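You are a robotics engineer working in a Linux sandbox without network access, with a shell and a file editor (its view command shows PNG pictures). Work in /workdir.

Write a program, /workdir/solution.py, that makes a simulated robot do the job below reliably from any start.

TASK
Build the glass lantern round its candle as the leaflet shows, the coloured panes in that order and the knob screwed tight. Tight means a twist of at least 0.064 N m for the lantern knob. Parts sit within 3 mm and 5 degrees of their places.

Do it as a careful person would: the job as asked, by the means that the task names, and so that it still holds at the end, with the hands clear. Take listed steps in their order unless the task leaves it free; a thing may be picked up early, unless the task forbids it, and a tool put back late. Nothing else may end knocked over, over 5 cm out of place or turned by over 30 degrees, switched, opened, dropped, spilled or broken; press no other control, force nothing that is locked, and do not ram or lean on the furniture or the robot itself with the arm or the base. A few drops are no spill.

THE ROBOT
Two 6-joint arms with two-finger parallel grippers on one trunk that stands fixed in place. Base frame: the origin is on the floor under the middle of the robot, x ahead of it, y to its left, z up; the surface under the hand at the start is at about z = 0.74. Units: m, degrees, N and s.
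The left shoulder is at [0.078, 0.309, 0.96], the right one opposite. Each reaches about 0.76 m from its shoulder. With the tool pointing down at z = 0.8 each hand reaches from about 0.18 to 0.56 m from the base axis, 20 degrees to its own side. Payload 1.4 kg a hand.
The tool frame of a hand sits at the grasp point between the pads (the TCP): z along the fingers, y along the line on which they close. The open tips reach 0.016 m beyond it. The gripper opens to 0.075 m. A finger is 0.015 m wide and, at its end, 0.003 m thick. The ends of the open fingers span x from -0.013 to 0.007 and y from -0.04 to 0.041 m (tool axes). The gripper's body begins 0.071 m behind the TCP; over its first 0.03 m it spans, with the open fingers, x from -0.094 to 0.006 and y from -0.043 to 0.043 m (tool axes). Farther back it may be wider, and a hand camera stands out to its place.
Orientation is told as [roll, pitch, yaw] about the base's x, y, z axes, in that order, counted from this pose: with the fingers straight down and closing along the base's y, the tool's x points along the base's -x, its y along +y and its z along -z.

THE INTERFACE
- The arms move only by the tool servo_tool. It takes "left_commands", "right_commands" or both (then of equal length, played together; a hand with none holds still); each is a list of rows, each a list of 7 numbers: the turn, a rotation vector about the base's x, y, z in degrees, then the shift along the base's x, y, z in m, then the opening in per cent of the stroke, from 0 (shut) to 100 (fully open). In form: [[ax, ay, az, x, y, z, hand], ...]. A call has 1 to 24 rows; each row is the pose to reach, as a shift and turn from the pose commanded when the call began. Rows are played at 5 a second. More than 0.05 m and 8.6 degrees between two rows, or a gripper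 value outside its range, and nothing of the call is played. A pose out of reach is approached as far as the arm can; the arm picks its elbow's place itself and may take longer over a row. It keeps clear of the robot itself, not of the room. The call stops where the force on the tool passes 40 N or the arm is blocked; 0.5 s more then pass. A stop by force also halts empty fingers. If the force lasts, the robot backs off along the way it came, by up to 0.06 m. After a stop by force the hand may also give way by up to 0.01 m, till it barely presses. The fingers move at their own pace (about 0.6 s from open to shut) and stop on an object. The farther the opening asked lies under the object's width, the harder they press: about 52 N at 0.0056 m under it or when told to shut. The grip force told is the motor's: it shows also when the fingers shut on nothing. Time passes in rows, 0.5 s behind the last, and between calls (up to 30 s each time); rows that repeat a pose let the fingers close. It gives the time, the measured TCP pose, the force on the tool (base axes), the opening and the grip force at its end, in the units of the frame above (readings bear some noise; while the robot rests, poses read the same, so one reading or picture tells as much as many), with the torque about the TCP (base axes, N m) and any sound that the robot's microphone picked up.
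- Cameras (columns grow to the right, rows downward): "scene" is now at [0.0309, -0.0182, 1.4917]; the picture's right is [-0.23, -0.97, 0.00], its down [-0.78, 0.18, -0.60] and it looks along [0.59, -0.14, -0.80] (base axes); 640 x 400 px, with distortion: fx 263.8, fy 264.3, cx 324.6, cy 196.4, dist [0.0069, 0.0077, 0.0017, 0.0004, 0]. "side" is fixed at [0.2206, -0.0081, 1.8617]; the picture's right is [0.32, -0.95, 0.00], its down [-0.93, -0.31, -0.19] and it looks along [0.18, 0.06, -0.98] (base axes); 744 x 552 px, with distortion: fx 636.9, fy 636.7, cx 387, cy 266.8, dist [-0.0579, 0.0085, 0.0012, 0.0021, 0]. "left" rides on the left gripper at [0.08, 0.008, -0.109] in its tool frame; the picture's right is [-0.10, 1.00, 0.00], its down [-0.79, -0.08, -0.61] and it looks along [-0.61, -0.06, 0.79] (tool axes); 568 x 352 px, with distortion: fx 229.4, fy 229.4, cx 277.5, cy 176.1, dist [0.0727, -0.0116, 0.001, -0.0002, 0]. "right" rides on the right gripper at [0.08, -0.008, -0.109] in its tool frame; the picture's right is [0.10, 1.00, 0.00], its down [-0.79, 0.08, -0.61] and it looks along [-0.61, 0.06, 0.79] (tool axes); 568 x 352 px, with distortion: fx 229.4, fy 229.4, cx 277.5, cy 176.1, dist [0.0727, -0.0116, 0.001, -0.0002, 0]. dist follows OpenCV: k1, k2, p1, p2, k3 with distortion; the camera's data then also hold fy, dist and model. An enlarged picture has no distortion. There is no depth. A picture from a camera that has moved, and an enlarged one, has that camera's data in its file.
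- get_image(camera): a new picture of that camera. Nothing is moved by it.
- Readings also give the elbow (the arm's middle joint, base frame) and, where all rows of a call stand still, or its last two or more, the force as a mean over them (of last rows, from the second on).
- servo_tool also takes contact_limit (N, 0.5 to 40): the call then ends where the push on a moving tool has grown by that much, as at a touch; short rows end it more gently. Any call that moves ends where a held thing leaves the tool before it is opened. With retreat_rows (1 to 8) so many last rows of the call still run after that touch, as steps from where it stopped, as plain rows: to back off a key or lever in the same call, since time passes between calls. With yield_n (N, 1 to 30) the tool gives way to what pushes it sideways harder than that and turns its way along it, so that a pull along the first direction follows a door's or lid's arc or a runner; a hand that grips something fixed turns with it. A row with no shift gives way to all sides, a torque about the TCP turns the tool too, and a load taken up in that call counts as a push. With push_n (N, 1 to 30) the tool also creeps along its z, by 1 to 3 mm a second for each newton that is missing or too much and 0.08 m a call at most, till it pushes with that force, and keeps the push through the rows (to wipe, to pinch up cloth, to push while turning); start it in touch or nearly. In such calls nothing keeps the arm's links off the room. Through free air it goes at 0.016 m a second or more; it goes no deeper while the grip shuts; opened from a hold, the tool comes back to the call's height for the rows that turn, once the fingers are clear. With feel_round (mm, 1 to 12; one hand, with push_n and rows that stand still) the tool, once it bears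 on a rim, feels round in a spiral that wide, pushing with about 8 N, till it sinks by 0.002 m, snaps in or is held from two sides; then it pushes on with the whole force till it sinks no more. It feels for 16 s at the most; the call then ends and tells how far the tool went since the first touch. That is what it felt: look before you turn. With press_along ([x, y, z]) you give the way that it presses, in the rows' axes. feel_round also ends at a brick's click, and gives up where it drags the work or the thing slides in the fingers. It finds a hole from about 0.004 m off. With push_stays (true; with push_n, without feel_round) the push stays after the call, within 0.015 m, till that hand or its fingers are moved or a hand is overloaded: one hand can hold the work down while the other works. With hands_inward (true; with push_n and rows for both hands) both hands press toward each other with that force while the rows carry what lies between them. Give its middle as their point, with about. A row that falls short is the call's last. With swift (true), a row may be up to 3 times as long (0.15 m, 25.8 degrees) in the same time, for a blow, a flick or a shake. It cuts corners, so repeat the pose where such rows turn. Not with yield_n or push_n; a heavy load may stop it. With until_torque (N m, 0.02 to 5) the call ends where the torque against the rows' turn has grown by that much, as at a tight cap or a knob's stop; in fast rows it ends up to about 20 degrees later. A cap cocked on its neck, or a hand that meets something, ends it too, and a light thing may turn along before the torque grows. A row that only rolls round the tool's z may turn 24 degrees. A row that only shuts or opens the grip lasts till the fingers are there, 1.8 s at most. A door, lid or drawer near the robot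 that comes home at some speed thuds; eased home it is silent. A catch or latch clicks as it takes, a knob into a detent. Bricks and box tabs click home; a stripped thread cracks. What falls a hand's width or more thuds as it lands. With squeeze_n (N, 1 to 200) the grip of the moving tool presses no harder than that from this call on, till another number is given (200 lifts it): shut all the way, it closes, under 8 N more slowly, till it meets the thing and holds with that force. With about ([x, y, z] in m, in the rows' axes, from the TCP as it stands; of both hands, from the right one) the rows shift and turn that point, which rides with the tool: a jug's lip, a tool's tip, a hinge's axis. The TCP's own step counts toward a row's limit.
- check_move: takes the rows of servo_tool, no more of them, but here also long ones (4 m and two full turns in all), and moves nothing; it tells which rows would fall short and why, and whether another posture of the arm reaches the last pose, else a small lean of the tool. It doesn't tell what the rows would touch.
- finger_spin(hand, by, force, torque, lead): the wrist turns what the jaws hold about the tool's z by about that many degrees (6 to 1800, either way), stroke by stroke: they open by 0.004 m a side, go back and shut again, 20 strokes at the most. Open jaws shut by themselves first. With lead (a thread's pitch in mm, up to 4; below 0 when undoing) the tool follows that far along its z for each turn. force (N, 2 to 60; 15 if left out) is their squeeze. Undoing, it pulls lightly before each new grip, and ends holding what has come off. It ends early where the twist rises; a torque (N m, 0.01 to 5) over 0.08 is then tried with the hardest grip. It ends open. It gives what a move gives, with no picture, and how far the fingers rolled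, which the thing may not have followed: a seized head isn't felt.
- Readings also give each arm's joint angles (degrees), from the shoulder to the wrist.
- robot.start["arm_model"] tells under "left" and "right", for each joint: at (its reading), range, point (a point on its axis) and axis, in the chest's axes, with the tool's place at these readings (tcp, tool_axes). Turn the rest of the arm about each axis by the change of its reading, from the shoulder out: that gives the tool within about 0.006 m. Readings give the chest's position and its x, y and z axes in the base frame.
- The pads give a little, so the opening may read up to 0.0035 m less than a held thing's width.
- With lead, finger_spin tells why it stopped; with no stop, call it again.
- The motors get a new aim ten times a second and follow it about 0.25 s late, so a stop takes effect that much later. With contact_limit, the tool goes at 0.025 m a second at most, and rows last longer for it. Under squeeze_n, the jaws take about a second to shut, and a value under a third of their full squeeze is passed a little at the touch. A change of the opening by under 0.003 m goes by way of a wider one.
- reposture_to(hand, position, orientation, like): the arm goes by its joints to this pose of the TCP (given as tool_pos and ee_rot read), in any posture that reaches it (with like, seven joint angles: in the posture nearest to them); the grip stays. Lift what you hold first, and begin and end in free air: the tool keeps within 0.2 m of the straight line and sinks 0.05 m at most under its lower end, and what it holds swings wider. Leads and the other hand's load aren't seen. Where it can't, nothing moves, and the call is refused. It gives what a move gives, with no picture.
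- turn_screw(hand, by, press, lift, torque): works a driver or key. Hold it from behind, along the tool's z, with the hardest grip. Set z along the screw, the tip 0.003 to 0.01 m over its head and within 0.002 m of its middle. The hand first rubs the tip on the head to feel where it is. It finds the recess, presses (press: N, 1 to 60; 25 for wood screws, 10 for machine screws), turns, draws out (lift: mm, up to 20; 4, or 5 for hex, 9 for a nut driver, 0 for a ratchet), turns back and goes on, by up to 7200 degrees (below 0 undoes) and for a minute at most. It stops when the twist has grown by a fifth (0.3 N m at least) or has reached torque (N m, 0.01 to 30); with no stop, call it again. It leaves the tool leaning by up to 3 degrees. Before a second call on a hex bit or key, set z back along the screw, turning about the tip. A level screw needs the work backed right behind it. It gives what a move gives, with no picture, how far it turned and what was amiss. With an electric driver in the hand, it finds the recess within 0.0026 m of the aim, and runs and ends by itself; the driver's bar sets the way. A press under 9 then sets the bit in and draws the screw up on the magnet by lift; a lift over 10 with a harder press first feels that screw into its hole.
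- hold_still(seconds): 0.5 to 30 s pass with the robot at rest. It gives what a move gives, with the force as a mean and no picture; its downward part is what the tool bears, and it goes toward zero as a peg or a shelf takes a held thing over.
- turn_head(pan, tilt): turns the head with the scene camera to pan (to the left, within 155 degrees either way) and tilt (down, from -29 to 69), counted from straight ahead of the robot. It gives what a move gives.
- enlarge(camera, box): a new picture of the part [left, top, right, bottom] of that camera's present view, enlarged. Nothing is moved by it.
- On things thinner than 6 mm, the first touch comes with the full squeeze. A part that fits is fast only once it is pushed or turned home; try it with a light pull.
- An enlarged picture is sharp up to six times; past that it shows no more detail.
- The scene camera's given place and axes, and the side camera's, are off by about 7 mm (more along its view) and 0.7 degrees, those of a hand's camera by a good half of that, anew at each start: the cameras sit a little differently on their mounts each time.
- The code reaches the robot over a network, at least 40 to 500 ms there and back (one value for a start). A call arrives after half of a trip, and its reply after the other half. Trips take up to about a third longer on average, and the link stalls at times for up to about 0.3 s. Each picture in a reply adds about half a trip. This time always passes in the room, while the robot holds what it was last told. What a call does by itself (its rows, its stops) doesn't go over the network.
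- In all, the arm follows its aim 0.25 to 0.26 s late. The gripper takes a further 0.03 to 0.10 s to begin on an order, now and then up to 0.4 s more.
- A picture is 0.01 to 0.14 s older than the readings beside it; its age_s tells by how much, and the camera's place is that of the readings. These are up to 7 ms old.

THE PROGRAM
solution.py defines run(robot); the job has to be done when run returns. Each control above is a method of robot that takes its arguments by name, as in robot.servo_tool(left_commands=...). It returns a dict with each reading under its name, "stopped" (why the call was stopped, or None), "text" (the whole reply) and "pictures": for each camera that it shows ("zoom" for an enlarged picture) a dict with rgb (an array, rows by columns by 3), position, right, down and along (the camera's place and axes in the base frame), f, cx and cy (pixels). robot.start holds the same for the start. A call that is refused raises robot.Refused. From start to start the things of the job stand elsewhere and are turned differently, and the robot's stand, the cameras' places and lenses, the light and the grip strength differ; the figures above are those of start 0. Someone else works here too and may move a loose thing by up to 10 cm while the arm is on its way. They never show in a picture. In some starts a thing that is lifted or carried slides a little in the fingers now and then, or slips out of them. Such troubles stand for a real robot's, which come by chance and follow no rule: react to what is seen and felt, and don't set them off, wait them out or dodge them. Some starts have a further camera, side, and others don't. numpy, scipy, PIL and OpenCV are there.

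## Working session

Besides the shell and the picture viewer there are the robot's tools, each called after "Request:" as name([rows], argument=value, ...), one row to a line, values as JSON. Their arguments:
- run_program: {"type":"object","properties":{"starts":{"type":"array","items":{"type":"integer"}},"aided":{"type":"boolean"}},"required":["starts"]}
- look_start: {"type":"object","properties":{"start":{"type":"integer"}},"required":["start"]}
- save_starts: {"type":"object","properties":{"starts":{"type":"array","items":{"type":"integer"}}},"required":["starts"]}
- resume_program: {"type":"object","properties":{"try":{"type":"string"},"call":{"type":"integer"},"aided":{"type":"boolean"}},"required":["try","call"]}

Start 0 reads:
time: 0.0
left_tool_pos: [0.279, 0.4426, 0.9624]
left_ee_rot: [0.4, 0.0, 0.2]
left_ft_force: [-0.1, 0.0, -0.5]
left_ft_torque: [0.0, 0.0, 0.0]
left_width: 0.0751
left_grip_force: 0.2
left_joint angles: [-28.3, 5.9, 0.0, 102.4, 71.5, 90.4, -28.1]
left_elbow: [0.0992, 0.3223, 1.2231]
right_tool_pos: [0.3323, -0.2123, 0.9922]
right_ee_rot: [0.5, -0.1, -0.1]
right_ft_force: [0.3, -0.8, 0.7]
right_ft_torque: [-0.02, -0.02, 0.01]
right_width: 0.0751
right_grip_force: 0.0
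right_joint angles: [15.3, 12.2, 0.0, 88.3, 79.3, 89.5, 15.3]
right_elbow: [0.1358, -0.2807, 1.217]
chest position: [-0.0, 0.0, 0.9601]
chest axes: [[1.0, 0.0, 0.0], [0.0, 1.0, 0.0], [0.0, 0.0, 1.0]]
head pan, tilt: [-13.2, 53.0]
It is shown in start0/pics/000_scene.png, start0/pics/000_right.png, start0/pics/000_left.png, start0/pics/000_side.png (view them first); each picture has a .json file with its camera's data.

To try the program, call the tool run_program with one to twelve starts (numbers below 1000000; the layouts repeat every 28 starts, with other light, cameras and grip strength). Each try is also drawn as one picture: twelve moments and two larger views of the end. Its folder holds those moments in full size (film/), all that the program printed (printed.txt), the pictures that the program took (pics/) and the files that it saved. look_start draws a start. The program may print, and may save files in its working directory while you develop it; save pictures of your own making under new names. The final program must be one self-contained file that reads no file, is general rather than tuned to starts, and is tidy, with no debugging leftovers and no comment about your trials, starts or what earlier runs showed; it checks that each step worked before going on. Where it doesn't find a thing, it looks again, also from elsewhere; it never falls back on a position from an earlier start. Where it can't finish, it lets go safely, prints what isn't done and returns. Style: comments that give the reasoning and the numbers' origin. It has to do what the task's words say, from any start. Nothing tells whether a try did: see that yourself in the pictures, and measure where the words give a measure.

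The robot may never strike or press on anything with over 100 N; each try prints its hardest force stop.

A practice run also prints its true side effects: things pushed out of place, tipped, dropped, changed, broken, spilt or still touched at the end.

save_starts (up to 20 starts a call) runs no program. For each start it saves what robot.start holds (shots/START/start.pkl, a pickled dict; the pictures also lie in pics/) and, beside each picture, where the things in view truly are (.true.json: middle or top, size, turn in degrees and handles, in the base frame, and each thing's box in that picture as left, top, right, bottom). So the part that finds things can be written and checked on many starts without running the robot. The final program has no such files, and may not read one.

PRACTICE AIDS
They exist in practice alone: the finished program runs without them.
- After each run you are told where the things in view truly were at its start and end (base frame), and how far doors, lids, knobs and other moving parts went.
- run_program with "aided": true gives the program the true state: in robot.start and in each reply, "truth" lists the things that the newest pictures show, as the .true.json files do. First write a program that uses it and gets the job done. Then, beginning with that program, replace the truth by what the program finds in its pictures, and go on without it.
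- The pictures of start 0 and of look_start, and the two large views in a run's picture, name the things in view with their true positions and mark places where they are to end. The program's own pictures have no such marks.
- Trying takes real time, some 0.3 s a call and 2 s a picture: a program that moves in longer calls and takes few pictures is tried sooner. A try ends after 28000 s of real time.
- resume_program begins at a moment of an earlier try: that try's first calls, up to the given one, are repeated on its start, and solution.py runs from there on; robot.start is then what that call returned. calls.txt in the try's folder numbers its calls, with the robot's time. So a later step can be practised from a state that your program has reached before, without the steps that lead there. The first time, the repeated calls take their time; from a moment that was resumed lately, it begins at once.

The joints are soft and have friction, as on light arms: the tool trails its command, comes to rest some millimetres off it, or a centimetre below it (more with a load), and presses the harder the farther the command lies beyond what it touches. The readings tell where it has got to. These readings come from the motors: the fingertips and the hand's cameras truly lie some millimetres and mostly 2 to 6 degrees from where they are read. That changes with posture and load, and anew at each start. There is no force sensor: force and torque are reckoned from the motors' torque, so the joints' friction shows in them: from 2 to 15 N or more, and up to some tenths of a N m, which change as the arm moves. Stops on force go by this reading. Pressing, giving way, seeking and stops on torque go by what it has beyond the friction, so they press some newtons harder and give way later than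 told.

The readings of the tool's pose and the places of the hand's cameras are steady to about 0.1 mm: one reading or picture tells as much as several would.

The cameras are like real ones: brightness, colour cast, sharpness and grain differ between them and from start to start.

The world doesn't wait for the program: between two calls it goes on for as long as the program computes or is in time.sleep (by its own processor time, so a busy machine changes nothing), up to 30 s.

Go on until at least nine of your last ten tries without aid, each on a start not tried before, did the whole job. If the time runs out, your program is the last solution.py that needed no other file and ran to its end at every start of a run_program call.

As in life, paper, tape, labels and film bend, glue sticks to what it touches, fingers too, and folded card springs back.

```bash
cd /workdir; ls -laR . | head -50; cat start0/pics/*.json; nproc; free -g
```

```text
.:
total 16
drwxr-xr-x  4 agent agent 4096 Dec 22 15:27 .
drwxr-xr-x 22 root  root  4096 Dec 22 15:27 ..
drwxr-xr-x  2 agent agent 4096 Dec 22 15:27 pics
drwxr-xr-x  3 agent agent 4096 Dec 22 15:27 start0

./pics:
total 8
drwxr-xr-x 2 agent agent 4096 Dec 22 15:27 .
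drwxr-xr-x 4 agent agent 4096 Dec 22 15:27 ..

./start0:
total 12
drwxr-xr-x 3 agent agent 4096 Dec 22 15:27 .
drwxr-xr-x 4 agent agent 4096 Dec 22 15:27 ..
drwxr-xr-x 2 agent agent 4096 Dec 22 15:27 pics

./start0/pics:
total 1464
drwxr-xr-x 2 agent agent   4096 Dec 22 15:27 .
drwxr-xr-x 3 agent agent   4096 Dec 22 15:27 ..
-rw-r--r-- 1 agent agent    277 Jan  1  1970 000_left.json
-rw-r--r-- 1 agent agent 263723 Jan  1  1970 000_left.png
-rw-r--r-- 1 agent agent    277 Jan  1  1970 000_right.json
-rw-r--r-- 1 agent agent 272756 Jan  1  1970 000_right.png
-rw-r--r-- 1 agent agent    277 Jan  1  1970 000_scene.json
-rw-r--r-- 1 agent agent 355512 Jan  1  1970 000_scene.png
-rw-r--r-- 1 agent agent    277 Jan  1  1970 000_side.json
-rw-r--r-- 1 agent agent 573908 Jan  1  1970 000_side.png
{"position": [0.1995, 0.4501, 1.0723], "right": [0.0939, 0.9955, 0.0067], "down": [0.7873, -0.0783, 0.6116], "along": [0.6094, -0.0521, -0.7911], "f": 229.4, "cx": 277.5, "cy": 176.1, "fy": 229.4, "dist": [0.0727, -0.0116, 0.001, -0.0002, 0], "model": "radial", "age_s": 0.025}{"position": [0.2527, -0.2209, 1.1012], "right": [-0.0957, 0.9954, 0.0081], "down": [0.7868, 0.0707, 0.6132], "along": [0.6098, 0.0651, -0.7899], "f": 229.4, "cx": 277.5, "cy": 176.1, "fy": 229.4, "dist": [0.0727, -0.0116, 0.001, -0.0002, 0], "model": "radial", "age_s": 0.035}{"position": [0.0309, -0.0182, 1.4917], "right": [-0.2291, -0.9734, 0.0], "down": [-0.7775, 0.1829, -0.6017], "along": [0.5857, -0.1378, -0.7987], "f": 263.8, "cx": 324.6, "cy": 196.4, "fy": 264.3, "dist": [0.0069, 0.0077, 0.0017, 0.0004, 0], "model": "radial", "age_s": 0.042}{"position": [0.2206, -0.0081, 1.8617], "right": [0.3165, -0.9486, 0.0], "down": [-0.9311, -0.3107, -0.1913], "along": [0.1815, 0.0606, -0.9815], "f": 636.9, "cx": 387.0,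 "cy": 266.8, "fy": 636.7, "dist": [-0.0579, 0.0085, 0.0012, 0.0021, 0], "model": "radial", "age_s": 0.091}2
               total        used        free      shared  buff/cache   available
Mem:               3           0           3           0           0           3
Swap:              0           0           0
```

View /workdir/start0/pics/000_scene.png

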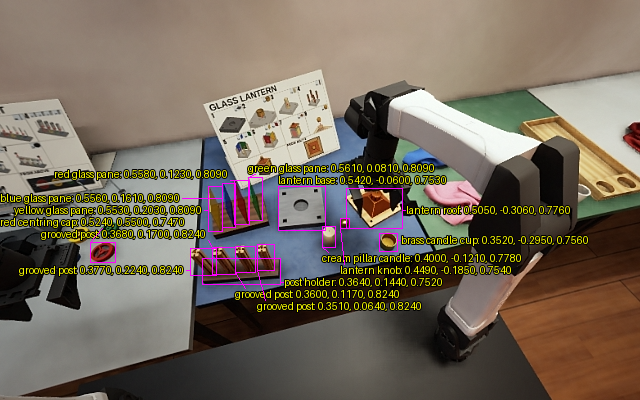

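View /workdir/start0/pics/000_right.png

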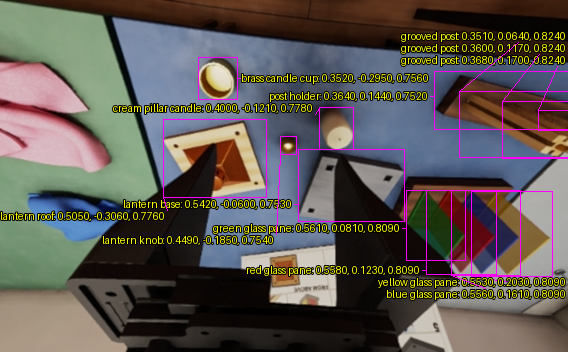

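View /workdir/start0/pics/000_left.png

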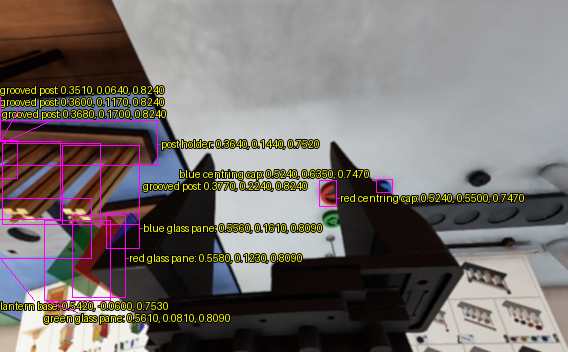

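View /workdir/start0/pics/000_side.png

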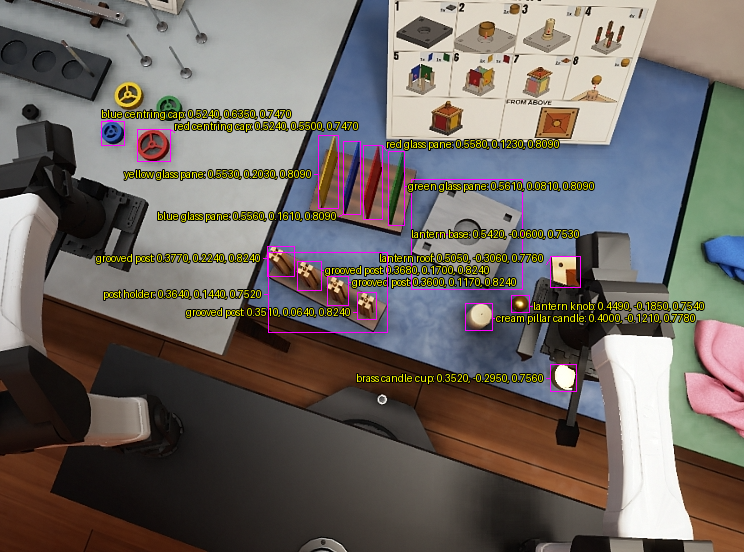

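Request:
save_starts(starts=[0,1,2,3,4,5,6,7,8,9,10,11,12,13,14,15,16,17,18,19])

```text
shots/0: start.pkl, pics/000_scene.true.json, pics/000_right.true.json, pics/000_left.true.json, pics/000_side.true.json
shots/1: start.pkl, pics/000_scene.true.json, pics/000_right.true.json, pics/000_left.true.json, pics/000_side.true.json
shots/2: start.pkl, pics/000_scene.true.json, pics/000_right.true.json, pics/000_left.true.json, pics/000_side.true.json
shots/3: start.pkl, pics/000_scene.true.json, pics/000_right.true.json, pics/000_left.true.json, pics/000_side.true.json
shots/4: start.pkl, pics/000_scene.true.json, pics/000_right.true.json, pics/000_left.true.json, pics/000_side.true.json
shots/5: start.pkl, pics/000_scene.true.json, pics/000_right.true.json, pics/000_left.true.json, pics/000_side.true.json
shots/6: start.pkl, pics/000_scene.true.json, pics/000_right.true.json, pics/000_left.true.json, pics/000_side.true.json
shots/7: start.pkl, pics/000_scene.true.json, pics/000_right.true.json, pics/000_left.true.json, pics/000_side.true.json
shots/8: start.pkl, pics/000_scene.true.json, pics/000_right.true.json, pics/000_left.true.json, pics/000_side.true.json
shots/9: start.pkl, pics/000_scene.true.json, pics/000_right.true.json, pics/000_left.true.json, pics/000_side.true.json
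shots/10: start.pkl, pics/000_scene.true.json, pics/000_right.true.json, pics/000_left.true.json, pics/000_side.true.json
shots/11: start.pkl, pics/000_scene.true.json, pics/000_right.true.json, pics/000_left.true.json, pics/000_side.true.json
shots/12: start.pkl, pics/000_scene.true.json, pics/000_right.true.json, pics/000_left.true.json, pics/000_side.true.json
shots/13: start.pkl, pics/000_scene.true.json, pics/000_right.true.json, pics/000_left.true.json, pics/000_side.true.json
shots/14: start.pkl, pics/000_scene.true.json, pics/000_right.true.json, pics/000_left.true.json, pics/000_side.true.json
shots/15: start.pkl, pics/000_scene.true.json, pics/000_right.true.json, pics/000_left.true.json, pics/000_side.true.json
shots/16: start.pkl, pics/000_scene.true.json, pics/000_right.true.json, pics/000_left.true.json, pics/000_side.true.json
shots/17: start.pkl, pics/000_scene.true.json, pics/000_right.true.json, pics/000_left.true.json, pics/000_side.true.json
shots/18: start.pkl, pics/000_scene.true.json, pics/000_right.true.json, pics/000_left.true.json, pics/000_side.true.json
shots/19: start.pkl, pics/000_scene.true.json, pics/000_right.true.json, pics/000_left.true.json, pics/000_side.true.json
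```

Request:
save_starts(starts=[20,21,22,23,24,25,26,27])

```text
shots/20: start.pkl, pics/000_scene.true.json, pics/000_right.true.json, pics/000_left.true.json, pics/000_side.true.json
shots/21: start.pkl, pics/000_scene.true.json, pics/000_right.true.json, pics/000_left.true.json, pics/000_side.true.json
shots/22: start.pkl, pics/000_scene.true.json, pics/000_right.true.json, pics/000_left.true.json, pics/000_side.true.json
shots/23: start.pkl, pics/000_scene.true.json, pics/000_right.true.json, pics/000_left.true.json, pics/000_side.true.json
shots/24: start.pkl, pics/000_scene.true.json, pics/000_right.true.json, pics/000_left.true.json, pics/000_side.true.json
shots/25: start.pkl, pics/000_scene.true.json, pics/000_right.true.json, pics/000_left.true.json, pics/000_side.true.json
shots/26: start.pkl, pics/000_scene.true.json, pics/000_right.true.json, pics/000_left.true.json, pics/000_side.true.json
shots/27: start.pkl, pics/000_scene.true.json, pics/000_right.true.json, pics/000_left.true.json, pics/000_side.true.json
```

```bash
cd /workdir; ls shots/0 shots/0/pics; cat shots/0/pics/000_scene.true.json; echo; python3 -c "
import pickle
d=pickle.load(open('shots/0/start.pkl','rb'))
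for k,v in d.items():
    if k=='pictures':
        for c,p in v.items():
            print(c,{a:(b if a!='rgb' else b.shape) for a,b in p.items()})
    else: print(k,repr(v))
"; python3 -V; pip list 2>/dev/null; which gcc g++ cc
```

```text
shots/0:
pics
start.pkl

shots/0/pics:
000_left.json
000_left.png
000_left.true.json
000_right.json
000_right.png
000_right.true.json
000_scene.json
000_scene.png
000_scene.true.json
000_side.json
000_side.png
000_side.true.json
{"time_s": 0.0, "things": [{"name": "lantern base", "centre": [0.542, -0.06, 0.753], "size": [0.15, 0.15, 0.026], "yaw": -97.0, "tilt": 0, "foot_top_z": [0.74, 0.766], "box": [278, 186, 325, 230]}, {"name": "grooved post", "centre": [0.377, 0.224, 0.824], "size": [0.02, 0.02, 0.15], "yaw": -99.0, "tilt": 0, "foot_top_z": [0.749, 0.899], "box": [190, 248, 216, 275]}, {"name": "grooved post", "centre": [0.368, 0.17, 0.824], "size": [0.02, 0.02, 0.15], "yaw": -99.0, "tilt": 0, "foot_top_z": [0.749, 0.899], "box": [212, 247, 235, 274]}, {"name": "grooved post", "centre": [0.36, 0.117, 0.824], "size": [0.02, 0.02, 0.15], "yaw": -99.0, "tilt": 0, "foot_top_z": [0.749, 0.899], "box": [235, 246, 255, 272]}, {"name": "grooved post", "centre": [0.351, 0.064, 0.824], "size": [0.02, 0.02, 0.15], "yaw": -99.0, "tilt": 0, "foot_top_z": [0.749, 0.899], "box": [257, 244, 274, 270]}, {"name": "red glass pane", "centre": [0.558, 0.123, 0.809], "size": [0.098, 0.003, 0.122], "yaw": 4.0, "tilt": 2, "foot_top_z": [0.748, 0.87], "box": [234, 180, 249, 224]}, {"name": "yellow glass pane", "centre": [0.553, 0.203, 0.809], "size": [0.098, 0.003, 0.122], "yaw": 4.0, "tilt": 2, "foot_top_z": [0.748, 0.87], "box": [208, 186, 222, 231]}, {"name": "green glass pane", "centre": [0.561, 0.081, 0.809], "size": [0.098, 0.003, 0.122], "yaw":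 4.0, "tilt": 2, "foot_top_z": [0.748, 0.87], "box": [248, 177, 262, 220]}, {"name": "blue glass pane", "centre": [0.556, 0.161, 0.809], "size": [0.098, 0.003, 0.122], "yaw": 4.0, "tilt": 2, "foot_top_z": [0.748, 0.87], "box": [222, 183, 235, 227]}, {"name": "brass candle cup", "centre": [0.352, -0.295, 0.756], "size": [0.047, 0.047, 0.032], "yaw": 34.0, "tilt": 0, "foot_top_z": [0.74, 0.772], "box": [379, 233, 397, 251]}, {"name": "cream pillar candle", "centre": [0.4, -0.121, 0.778], "size": [0.038, 0.038, 0.077], "yaw": 85.0, "tilt": 0, "foot_top_z": [0.74, 0.817], "box": [322, 226, 335, 247]}, {"name": "lantern roof", "centre": [0.505, -0.306, 0.776], "size": [0.14, 0.14, 0.073], "yaw": -71.0, "tilt": 0, "foot_top_z": [0.74, 0.813], "box": [346, 188, 402, 228]}, {"name": "lantern knob", "centre": [0.449, -0.185, 0.754], "size": [0.028, 0.028, 0.028], "yaw": 88.0, "tilt": 0, "foot_top_z": [0.74, 0.768], "box": [340, 218, 349, 228]}, {"name": "red centring cap", "centre": [0.524, 0.55, 0.747], "size": [0.058, 0.058, 0.014], "yaw": -90.0, "tilt": 0, "foot_top_z": [0.74, 0.754], "box": [90, 242, 115, 262]}, {"name": "blue centring cap", "centre": [0.524, 0.635, 0.747], "size": [0.04, 0.04, 0.014], "yaw": -90.0, "tilt": 0, "foot_top_z": [0.74, 0.754]}, {"name": "post holder", "centre": [0.364, 0.144, 0.752], "size": [0.21, 0.052, 0.024], "yaw": -99.0, "tilt": 0, "foot_top_z": [0.74, 0.764], "box": [202, 258, 280, 284]}]}
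stopped None
text 'time: 0.0\nleft_tool_pos: [0.279, 0.4426, 0.9624]\nleft_ee_rot: [0.4, 0.0, 0.2]\nleft_ft_force: [-0.1, 0.0, -0.5]\nleft_ft_torque: [0.0, 0.0, 0.0]\nleft_width: 0.0751\nleft_grip_force: 0.2\nleft_joint angles: [-28.3, 5.9, 0.0, 102.4, 71.5, 90.4, -28.1]\nleft_elbow: [0.0992, 0.3223, 1.2231]\nright_tool_pos: [0.3323, -0.2123, 0.9922]\nright_ee_rot: [0.5, -0.1, -0.1]\nright_ft_force: [0.3, -0.8, 0.7]\nright_ft_torque: [-0.02, -0.02, 0.01]\nright_width: 0.0751\nright_grip_force: 0.0\nright_joint angles: [15.3, 12.2, 0.0, 88.3, 79.3, 89.5, 15.3]\nright_elbow: [0.1358, -0.2807, 1.217]\nchest position: [-0.0, 0.0, 0.9601]\nchest axes: [[1.0, 0.0, 0.0], [0.0, 1.0, 0.0], [0.0, 0.0, 1.0]]\nhead pan, tilt: [-13.2, 53.0]'
time 0.0
left_tool_pos [0.279, 0.4426, 0.9624]
left_ee_rot [0.4, 0.0, 0.2]
left_ft_force [-0.1, 0.0, -0.5]
left_ft_torque [0.0, 0.0, 0.0]
left_width 0.0751
left_grip_force 0.2
left_joint angles [-28.3, 5.9, 0.0, 102.4, 71.5, 90.4, -28.1]
left_elbow [0.0992, 0.3223, 1.2231]
right_tool_pos [0.3323, -0.2123, 0.9922]
right_ee_rot [0.5, -0.1, -0.1]
right_ft_force [0.3, -0.8, 0.7]
right_ft_torque [-0.02, -0.02, 0.01]
right_width 0.0751
right_grip_force 0.0
right_joint angles [15.3, 12.2, 0.0, 88.3, 79.3, 89.5, 15.3]
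right_elbow [0.1358, -0.2807, 1.217]
chest position [-0.0, 0.0, 0.9601]
chest axes [[1.0, 0.0, 0.0], [0.0, 1.0, 0.0], [0.0, 0.0, 1.0]]
head pan, tilt [-13.2, 53.0]
scene {'position': array([ 0.0309, -0.0182,  1.4917]), 'right': array([-0.2291, -0.9734,  0.    ]), 'down': array([-0.7775,  0.1829, -0.6017]), 'along': array([ 0.5857, -0.1378, -0.7987]), 'f': 263.8, 'cx': 324.6, 'cy': 196.4, 'fy': 264.3, 'dist': array([0.0069, 0.0077, 0.0017, 0.0004, 0.    ]), 'model': 'radial', 'age_s': 0.042, 'rgb': (400, 640, 3)}
right {'position': array([ 0.2527, -0.2209,  1.1012]), 'right': array([-0.0957,  0.9954,  0.0081]), 'down': array([0.7868, 0.0707, 0.6132]), 'along': array([ 0.6098,  0.0651, -0.7899]), 'f': 229.4, 'cx': 277.5, 'cy': 176.1, 'fy': 229.4, 'dist': array([ 0.0727, -0.0116,  0.001 , -0.0002,  0.    ]), 'model': 'radial', 'age_s': 0.035, 'rgb': (352, 568, 3)}
left {'position': array([0.1995, 0.4501, 1.0723]), 'right': array([0.0939, 0.9955, 0.0067]), 'down': array([ 0.7873, -0.0783,  0.6116]), 'along': array([ 0.6094, -0.0521, -0.7911]), 'f': 229.4, 'cx': 277.5, 'cy': 176.1, 'fy': 229.4, 'dist': array([ 0.0727, -0.0116,  0.001 , -0.0002,  0.    ]), 'model': 'radial', 'age_s': 0.025, 'rgb': (352, 568, 3)}
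side {'position': array([ 0.2206, -0.0081,  1.8617]), 'right': array([ 0.3165, -0.9486,  0.    ]), 'down': array([-0.9311, -0.3107, -0.1913]), 'along': array([ 0.1815,  0.0606, -0.9815]), 'f': 636.9, 'cx': 387.0, 'cy': 266.8, 'fy': 636.7, 'dist': array([-0.0579,  0.0085,  0.0012,  0.0021,  0.    ]), 'model': 'radial', 'age_s': 0.091, 'rgb': (552, 744, 3)}
arm_model {'left': {'at': [-28.32, 5.86, 0.0, 102.42, 71.49, 90.35, -28.07], 'range': [[-148.0, 173.0], [-88.0, 118.0], [0.0, 0.0], [2.0, 175.0], [-88.0, 88.0], [2.0, 178.0], [-118.0, 118.0]], 'point': [[0.06, 0.3, -0.0409], [0.0776, 0.3095, 0.0], [0.0776, 0.3095, 0.0], [0.1013, 0.3222, 0.2626], [0.3227, 0.4415, 0.2428], [0.3577, 0.4604, 0.1689], [0.323, 0.442, 0.1335]], 'axis': [[0.0, 0.0, -1.0], [-0.4744, 0.8803, 0.0], [0.0, 0.0, 0.0], [-0.4744, 0.8803, 0.0], [-0.4744, 0.8803, 0.0], [0.8803, 0.4744, 0.0042], [-0.0007, -0.0074, 1.0]], 'slides': [False, False, False, False, False, False, False], 'tcp': [0.2791, 0.4427, 0.0024], 'tool_axes': [[-1.0, -0.0043, -0.0008], [-0.0043, 1.0, 0.0074], [0.0007, 0.0074, -1.0]]}, 'right': {'at': [15.26, 12.16, 0.0, 88.31, 79.33, 89.53, 15.33], 'range': [[-148.0, 173.0], [-88.0, 118.0], [0.0, 0.0], [2.0, 175.0], [-88.0, 88.0], [2.0, 178.0], [-118.0, 118.0]], 'point': [[0.06, -0.3, -0.0409], [0.0793, -0.2947, 0.0], [0.0793, -0.2947, 0.0], [0.1329, -0.2801, 0.2581], [0.3759, -0.2138, 0.2726], [0.4142, -0.2033, 0.1987], [0.3762, -0.2134, 0.1633]], 'axis': [[0.0, 0.0, 1.0], [-0.2633, 0.9647, 0.0], [0.0, 0.0, 0.0], [-0.2633, 0.9647, 0.0], [-0.2633, 0.9647, 0.0], [-0.9647, -0.2633, -0.0036], [0.0013, 0.0089, -1.0]], 'slides': [False, False, False, False, False, False, False], 'tcp': [0.3323, -0.2122, 0.0322], 'tool_axes': [[-1.0, 0.0011, -0.0013], [0.0011, 1.0, 0.0089], [0.0013, 0.0089, -1.0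]]}}
Python 3.13.15which: no gcc in (/usr/local/sbin:/usr/local/bin:/usr/sbin:/usr/bin:/sbin:/bin)
which: no g++ in (/usr/local/sbin:/usr/local/bin:/usr/sbin:/usr/bin:/sbin:/bin)
which: no cc in (/usr/local/sbin:/usr/local/bin:/usr/sbin:/usr/bin:/sbin:/bin)
```

```bash
cd /workdir; python3 -c "
import numpy, scipy, cv2, PIL; print(numpy.__version__, scipy.__version__, cv2.__version__, PIL.__version__)
try:
    import matplotlib; print('mpl')
except Exception as e: print(e)
"
mkdir -p dev view; cat > dev/summ.py <<'E'
import json,glob,pickle,sys
for s in range(28):
    th={}
    for f in glob.glob(f'shots/{s}/pics/*.true.json'):
        for t in json.load(open(f))['things']:
            th[(t['name'],tuple(t['centre']))]=t
    d=pickle.load(open(f'shots/{s}/start.pkl','rb'))
    print('==',s,d['left_tool_pos'],d['right_tool_pos'],d['chest position'],d['head pan, tilt'],list(d['pictures']))
    for k,t in sorted(th.items()):
        print('   ',t['name'],t['centre'],t['size'],t['yaw'],t['tilt'],t['foot_top_z'], {a:b for a,b in t.items() if a not in ('name','centre','size','yaw','tilt','foot_top_z','box')} or '')
E
python3 dev/summ.py | head -120
```

```text
2.3.5 1.16.1 4.12.0 12.3.0
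No module named 'matplotlib'
== 0 [0.279, 0.4426, 0.9624] [0.3323, -0.2123, 0.9922] [-0.0, 0.0, 0.9601] [-13.2, 53.0] ['scene', 'right', 'left', 'side']
    blue centring cap [0.524, 0.635, 0.747] [0.04, 0.04, 0.014] -90.0 0 [0.74, 0.754] 
    blue glass pane [0.556, 0.161, 0.809] [0.098, 0.003, 0.122] 4.0 2 [0.748, 0.87] 
    brass candle cup [0.352, -0.295, 0.756] [0.047, 0.047, 0.032] 34.0 0 [0.74, 0.772] 
    cream pillar candle [0.4, -0.121, 0.778] [0.038, 0.038, 0.077] 85.0 0 [0.74, 0.817] 
    green glass pane [0.561, 0.081, 0.809] [0.098, 0.003, 0.122] 4.0 2 [0.748, 0.87] 
    grooved post [0.351, 0.064, 0.824] [0.02, 0.02, 0.15] -99.0 0 [0.749, 0.899] 
    grooved post [0.36, 0.117, 0.824] [0.02, 0.02, 0.15] -99.0 0 [0.749, 0.899] 
    grooved post [0.368, 0.17, 0.824] [0.02, 0.02, 0.15] -99.0 0 [0.749, 0.899] 
    grooved post [0.377, 0.224, 0.824] [0.02, 0.02, 0.15] -99.0 0 [0.749, 0.899] 
    lantern base [0.542, -0.06, 0.753] [0.15, 0.15, 0.026] -97.0 0 [0.74, 0.766] 
    lantern knob [0.449, -0.185, 0.754] [0.028, 0.028, 0.028] 88.0 0 [0.74, 0.768] 
    lantern roof [0.505, -0.306, 0.776] [0.14, 0.14, 0.073] -71.0 0 [0.74, 0.813] 
    post holder [0.364, 0.144, 0.752] [0.21, 0.052, 0.024] -99.0 0 [0.74, 0.764] 
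    red centring cap [0.524, 0.55, 0.747] [0.058, 0.058, 0.014] -90.0 0 [0.74, 0.754] 
    red glass pane [0.558, 0.123, 0.809] [0.098, 0.003, 0.122] 4.0 2 [0.748, 0.87] 
    yellow glass pane [0.553, 0.203, 0.809] [0.098, 0.003, 0.122] 4.0 2 [0.748, 0.87] 
== 1 [0.2601, 0.4651, 0.9656] [0.3007, -0.145, 0.9965] [-0.0, -0.0002, 0.9602] [-2.0, 58.6] ['scene', 'right', 'left', 'side']
    blue glass pane [0.538, 0.243, 0.809] [0.098, 0.003, 0.122] -11.0 2 [0.748, 0.87] 
    brass candle cup [0.368, -0.228, 0.756] [0.047, 0.047, 0.032] 92.0 0 [0.74, 0.772] 
    cream pillar candle [0.567, 0.069, 0.778] [0.038, 0.038, 0.077] 85.0 0 [0.74, 0.817] 
    green glass pane [0.522, 0.165, 0.809] [0.098, 0.003, 0.122] -11.0 2 [0.748, 0.87] 
    grooved post [0.38, 0.141, 0.824] [0.02, 0.02, 0.15] -92.0 0 [0.749, 0.899] 
    grooved post [0.382, 0.195, 0.824] [0.02, 0.02, 0.15] -92.0 0 [0.749, 0.899] 
    grooved post [0.384, 0.249, 0.824] [0.02, 0.02, 0.15] -92.0 0 [0.749, 0.899] 
    grooved post [0.386, 0.303, 0.824] [0.02, 0.02, 0.15] -92.0 0 [0.749, 0.899] 
    lantern base [0.423, -0.025, 0.753] [0.15, 0.15, 0.026] 12.0 0 [0.74, 0.766] 
    lantern knob [0.371, -0.153, 0.754] [0.028, 0.028, 0.028] -124.0 0 [0.74, 0.768] 
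    lantern roof [0.508, -0.274, 0.776] [0.14, 0.14, 0.073] 23.0 0 [0.74, 0.813] 
    pane holder [0.534, 0.225, 0.754] [0.17, 0.12, 0.028] -101.0 0 [0.74, 0.768] 
    post holder [0.383, 0.222, 0.752] [0.21, 0.052, 0.024] -92.0 0 [0.74, 0.764] 
    red centring cap [0.524, 0.65, 0.747] [0.058, 0.058, 0.014] -90.0 0 [0.74, 0.754] 
    red glass pane [0.53, 0.206, 0.809] [0.098, 0.003, 0.122] -11.0 2 [0.748, 0.87] 
    yellow glass pane [0.546, 0.285, 0.809] [0.098, 0.003, 0.122] -11.0 2 [0.748, 0.87] 
== 2 [0.2421, 0.487, 1.005] [0.2629, -0.0714, 0.9987] [-0.0, 0.0002, 0.9603] [5.3, 56.4] ['scene', 'right', 'left', 'side']
    blue glass pane [0.58, 0.293, 0.809] [0.098, 0.003, 0.122] 38.0 2 [0.748, 0.87] 
    brass candle cup [0.384, -0.154, 0.756] [0.047, 0.047, 0.032] -13.0 0 [0.74, 0.772] 
    cream pillar candle [0.395, 0.058, 0.778] [0.038, 0.038, 0.077] -21.0 0 [0.74, 0.817] 
    green glass pane [0.629, 0.23, 0.809] [0.098, 0.003, 0.122] 38.0 2 [0.748, 0.87] 
    grooved post [0.345, 0.352, 0.824] [0.02, 0.02, 0.15] -86.0 0 [0.749, 0.899] 
    grooved post [0.348, 0.298, 0.824] [0.02, 0.02, 0.15] -86.0 0 [0.749, 0.899] 
    grooved post [0.352, 0.244, 0.824] [0.02, 0.02, 0.15] -86.0 0 [0.749, 0.899] 
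    grooved post [0.355, 0.19, 0.824] [0.02, 0.02, 0.15] -86.0 0 [0.749, 0.899] 
    lantern base [0.544, 0.037, 0.753] [0.15, 0.15, 0.026] -9.0 0 [0.74, 0.766] 
    lantern knob [0.451, -0.145, 0.754] [0.028, 0.028, 0.028] -30.0 0 [0.74, 0.768] 
    lantern roof [0.584, -0.167, 0.776] [0.14, 0.14, 0.073] 100.0 0 [0.74, 0.813] 
    post holder [0.35, 0.271, 0.752] [0.21, 0.052, 0.024] -86.0 0 [0.74, 0.764] 
    red centring cap [0.524, 0.7, 0.747] [0.058, 0.058, 0.014] -90.0 0 [0.74, 0.754] 
    red glass pane [0.603, 0.263, 0.809] [0.098, 0.003, 0.122] 38.0 2 [0.748, 0.87] 
    yellow glass pane [0.554, 0.327, 0.809] [0.098, 0.003, 0.122] 38.0 2 [0.748, 0.87] 
== 3 [0.2547, 0.474, 1.0188] [0.2641, -0.0709, 1.0186] [-0.0001, 0.0002, 0.96] [7.9, 61.7] ['scene', 'right', 'left', 'side']
    blue glass pane [0.486, 0.218, 0.809] [0.098, 0.003, 0.122] 38.0 2 [0.748, 0.87] 
    brass candle cup [0.252, -0.06, 0.756] [0.047, 0.047, 0.032] -13.0 0 [0.74, 0.772] 
    cream pillar candle [0.257, 0.049, 0.778] [0.038, 0.038, 0.077] -114.0 0 [0.74, 0.817] 
    green centring cap [0.504, 0.65, 0.747] [0.046, 0.046, 0.014] -90.0 0 [0.74, 0.754] 
    green glass pane [0.535, 0.155, 0.809] [0.098, 0.003, 0.122] 38.0 2 [0.748, 0.87] 
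    grooved post [0.309, 0.279, 0.824] [0.02, 0.02, 0.15] -80.0 0 [0.749, 0.899] 
    grooved post [0.319, 0.226, 0.824] [0.02, 0.02, 0.15] -80.0 0 [0.749, 0.899] 
    grooved post [0.329, 0.173, 0.824] [0.02, 0.02, 0.15] -80.0 0 [0.749, 0.899] 
    grooved post [0.338, 0.119, 0.824] [0.02, 0.02, 0.15] -80.0 0 [0.749, 0.899] 
    lantern base [0.4, -0.035, 0.753] [0.15, 0.15, 0.026] -80.0 0 [0.74, 0.766] 
    lantern knob [0.401, -0.178, 0.754] [0.028, 0.028, 0.028] -121.0 0 [0.74, 0.768] 
    lantern roof [0.534, -0.22, 0.776] [0.14, 0.14, 0.073] 92.0 0 [0.74, 0.813] 
    post holder [0.324, 0.199, 0.752] [0.21, 0.052, 0.024] -80.0 0 [0.74, 0.764] 
    red centring cap [0.424, 0.65, 0.747] [0.058, 0.058, 0.014] -90.0 0 [0.74, 0.754] 
    red glass pane [0.509, 0.188, 0.809] [0.098, 0.003, 0.122] 38.0 2 [0.748, 0.87] 
    yellow glass pane [0.46, 0.251, 0.809] [0.098, 0.003, 0.122] 38.0 2 [0.748, 0.87] 
== 4 [0.3181, 0.2388, 1.0133] [0.2715, -0.0173, 0.9646] [0.0002, -0.0003, 0.9601] [16.2, 60.1] ['scene', 'right', 'left', 'side']
    blue glass pane [0.488, 0.315, 0.809] [0.098, 0.003, 0.122] -5.0 2 [0.748, 0.87] 
    brass candle cup [0.35, 0.145, 0.756] [0.047, 0.047, 0.032] 173.0 0 [0.74, 0.772] 
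    cream pillar candle [0.325, -0.222, 0.778] [0.038, 0.038, 0.077] -162.0 0 [0.74, 0.817] 
    green glass pane [0.481, 0.236, 0.809] [0.098, 0.003, 0.122] -5.0 2 [0.748, 0.87] 
    grooved post [0.327, 0.214, 0.824] [0.02, 0.02, 0.15] -92.0 0 [0.749, 0.899] 
    grooved post [0.329, 0.268, 0.824] [0.02, 0.02, 0.15] -92.0 0 [0.749, 0.899] 
    grooved post [0.33, 0.322, 0.824] [0.02, 0.02, 0.15] -92.0 0 [0.749, 0.899] 
    grooved post [0.332, 0.376, 0.824] [0.02, 0.02, 0.15] -92.0 0 [0.749, 0.899] 
    lantern base [0.484, 0.106, 0.753] [0.15, 0.15, 0.026] -96.0 0 [0.74, 0.766] 
    lantern knob [0.319, -0.155, 0.754] [0.028, 0.028, 0.028] -167.0 0 [0.74, 0.768] 
    lantern roof [0.513, -0.113, 0.776] [0.14, 0.14, 0.073] 19.0 0 [0.74, 0.813] 
    pane holder [0.487, 0.296, 0.754] [0.17, 0.12, 0.028] -95.0 0 [0.74, 0.768] 
    post holder [0.33, 0.295, 0.752] [0.21, 0.052, 0.024] -92.0 0 [0.74, 0.764] 
    red glass pane [0.485, 0.277, 0.809] [0.098, 0.003, 0.122] -5.0 2 [0.748, 0.87] 
    yellow glass pane [0.492, 0.357, 0.809] [0.098, 0.003, 0.122] -5.0 2 [0.748, 0.87] 
== 5 [0.2847, 0.4363, 0.9641] [0.332, -0.2139, 0.994] [0.0001, 0.0001, 0.96] [-11.6, 65.1] ['scene', 'right', 'left', 'side']
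    blue glass pane [0.485, 0.156, 0.809] [0.098, 0.003, 0.122] -15.0 2 [0.748, 0.87] 
    brass candle cup [0.264, -0.23, 0.756] [0.047, 0.047, 0.032] 85.0 0 [0.74, 0.772] 
    cream pillar candle [0.407, -0.257, 0.778] [0.038, 0.038, 0.077] -24.0 0 [0.74, 0.817] 
    green centring cap [0.504, 0.6, 0.747] [0.046, 0.046, 0.014] -90.0 0 [0.74, 0.754] 
    green glass pane [0.464, 0.079, 0.809] [0.098, 0.003, 0.122] -15.0 2 [0.748, 0.87] 
    grooved post [0.301, 0.103, 0.824] [0.02, 0.02, 0.15] -105.0 0 [0.749, 0.899] 
    grooved post [0.315, 0.155, 0.824] [0.02, 0.02, 0.15] -105.0 0 [0.749, 0.899] 
    grooved post [0.329, 0.207, 0.824] [0.02, 0.02, 0.15] -105.0 0 [0.749, 0.899] 
    grooved post [0.343, 0.259, 0.824] [0.02, 0.02, 0.15] -105.0 0 [0.749, 0.899] 
    lantern base [0.419, -0.072, 0.753] [0.15, 0.15, 0.026] -166.0 0 [0.74, 0.766] 
    lantern knob [0.34, -0.281, 0.754] [0.028, 0.028, 0.028] 9.0 0 [0.74, 0.768] 
    lantern roof [0.537, -0.308, 0.776] [0.14, 0.14, 0.073] -11.0 0 [0.74, 0.813] 
    post holder [0.322, 0.181, 0.752] [0.21, 0.052, 0.024] -105.0 0 [0.74, 0.764] 
    red centring cap [0.424, 0.6, 0.747] [0.058, 0.058, 0.014] -90.0 0 [0.74, 0.754] 
    red glass pane [0.475, 0.12, 0.809] [0.098, 0.003, 0.122] -15.0 2 [0.748, 0.87] 
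    yellow glass pane [0.495, 0.197, 0.809] [0.098, 0.003, 0.122] -15.0 2 [0.748, 0.87] 
== 6 [0.3544, 0.2235, 0.9659] [0.267, -0.0582, 0.9652] [-0.0001, 0.0, 0.9599] [12.1, 60.9] ['scene', 'right', 'left', 'side']
    blue glass pane [0.511, 0.282, 0.809] [0.098, 0.003, 0.122] -3.0 2 [0.748, 0.87] 
    brass candle cup [0.339, -0.153, 0.756] [0.047, 0.047, 0.032] -6.0 0 [0.74, 0.772] 
    cream pillar candle [0.287, 0.02, 0.778] [0.038, 0.038, 0.077] 79.0 0 [0.74, 0.817] 
    green glass pane [0.506, 0.202, 0.809] [0.098, 0.003, 0.122] -3.0 2 [0.748, 0.87] 
    grooved post [0.285, 0.2, 0.824] [0.02, 0.02, 0.15] -123.0 0 [0.749, 0.899] 
    grooved post [0.315, 0.245, 0.824] [0.02, 0.02, 0.15] -123.0 0 [0.749, 0.899] 
    grooved post [0.345, 0.29, 0.824] [0.02, 0.02, 0.15] -123.0 0 [0.749, 0.899] 
    grooved post [0.374, 0.336, 0.824] [0.02, 0.02, 0.15] -123.0 0 [0.749, 0.899] 
    lantern base [0.445, 0.04, 0.753] [0.15, 0.15, 0.026] 117.0 0 [0.74, 0.766] 
    lantern knob [0.278, -0.191, 0.754] [0.028, 0.028, 0.028] 31.0 0 [0.74, 0.768] 
    lantern roof [0.506, -0.188, 0.776] [0.14, 0.14, 0.073] -49.0 0 [0.74, 0.813] 
    pane holder [0.51, 0.263, 0.754] [0.17, 0.12, 0.028] -93.0 0 [0.74, 0.768] Traceback (most recent call last):
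  File "/workdir/dev/summ.py", line 10, in <module>
    print('   ',t['name'],t['centre'],t['size'],t['yaw'],t['tilt'],t['foot_top_z'], {a:b for a,b in t.items() if a not in ('name','centre','size','yaw','tilt','foot_top_z','box')} or '')
                                      ~^^^^^^^^
KeyError: 'size'
```

```bash
cd /workdir; python3 -c "
from PIL import Image
W=Image.new('RGB',(640*3,400*3))
for i in range(9):
    W.paste(Image.open(f'shots/{i+1}/pics/000_scene.png').resize((640,400)),(640*(i%3),400*(i//3)))
W.save('view/a.png')
"
```

```text
(no output)
```

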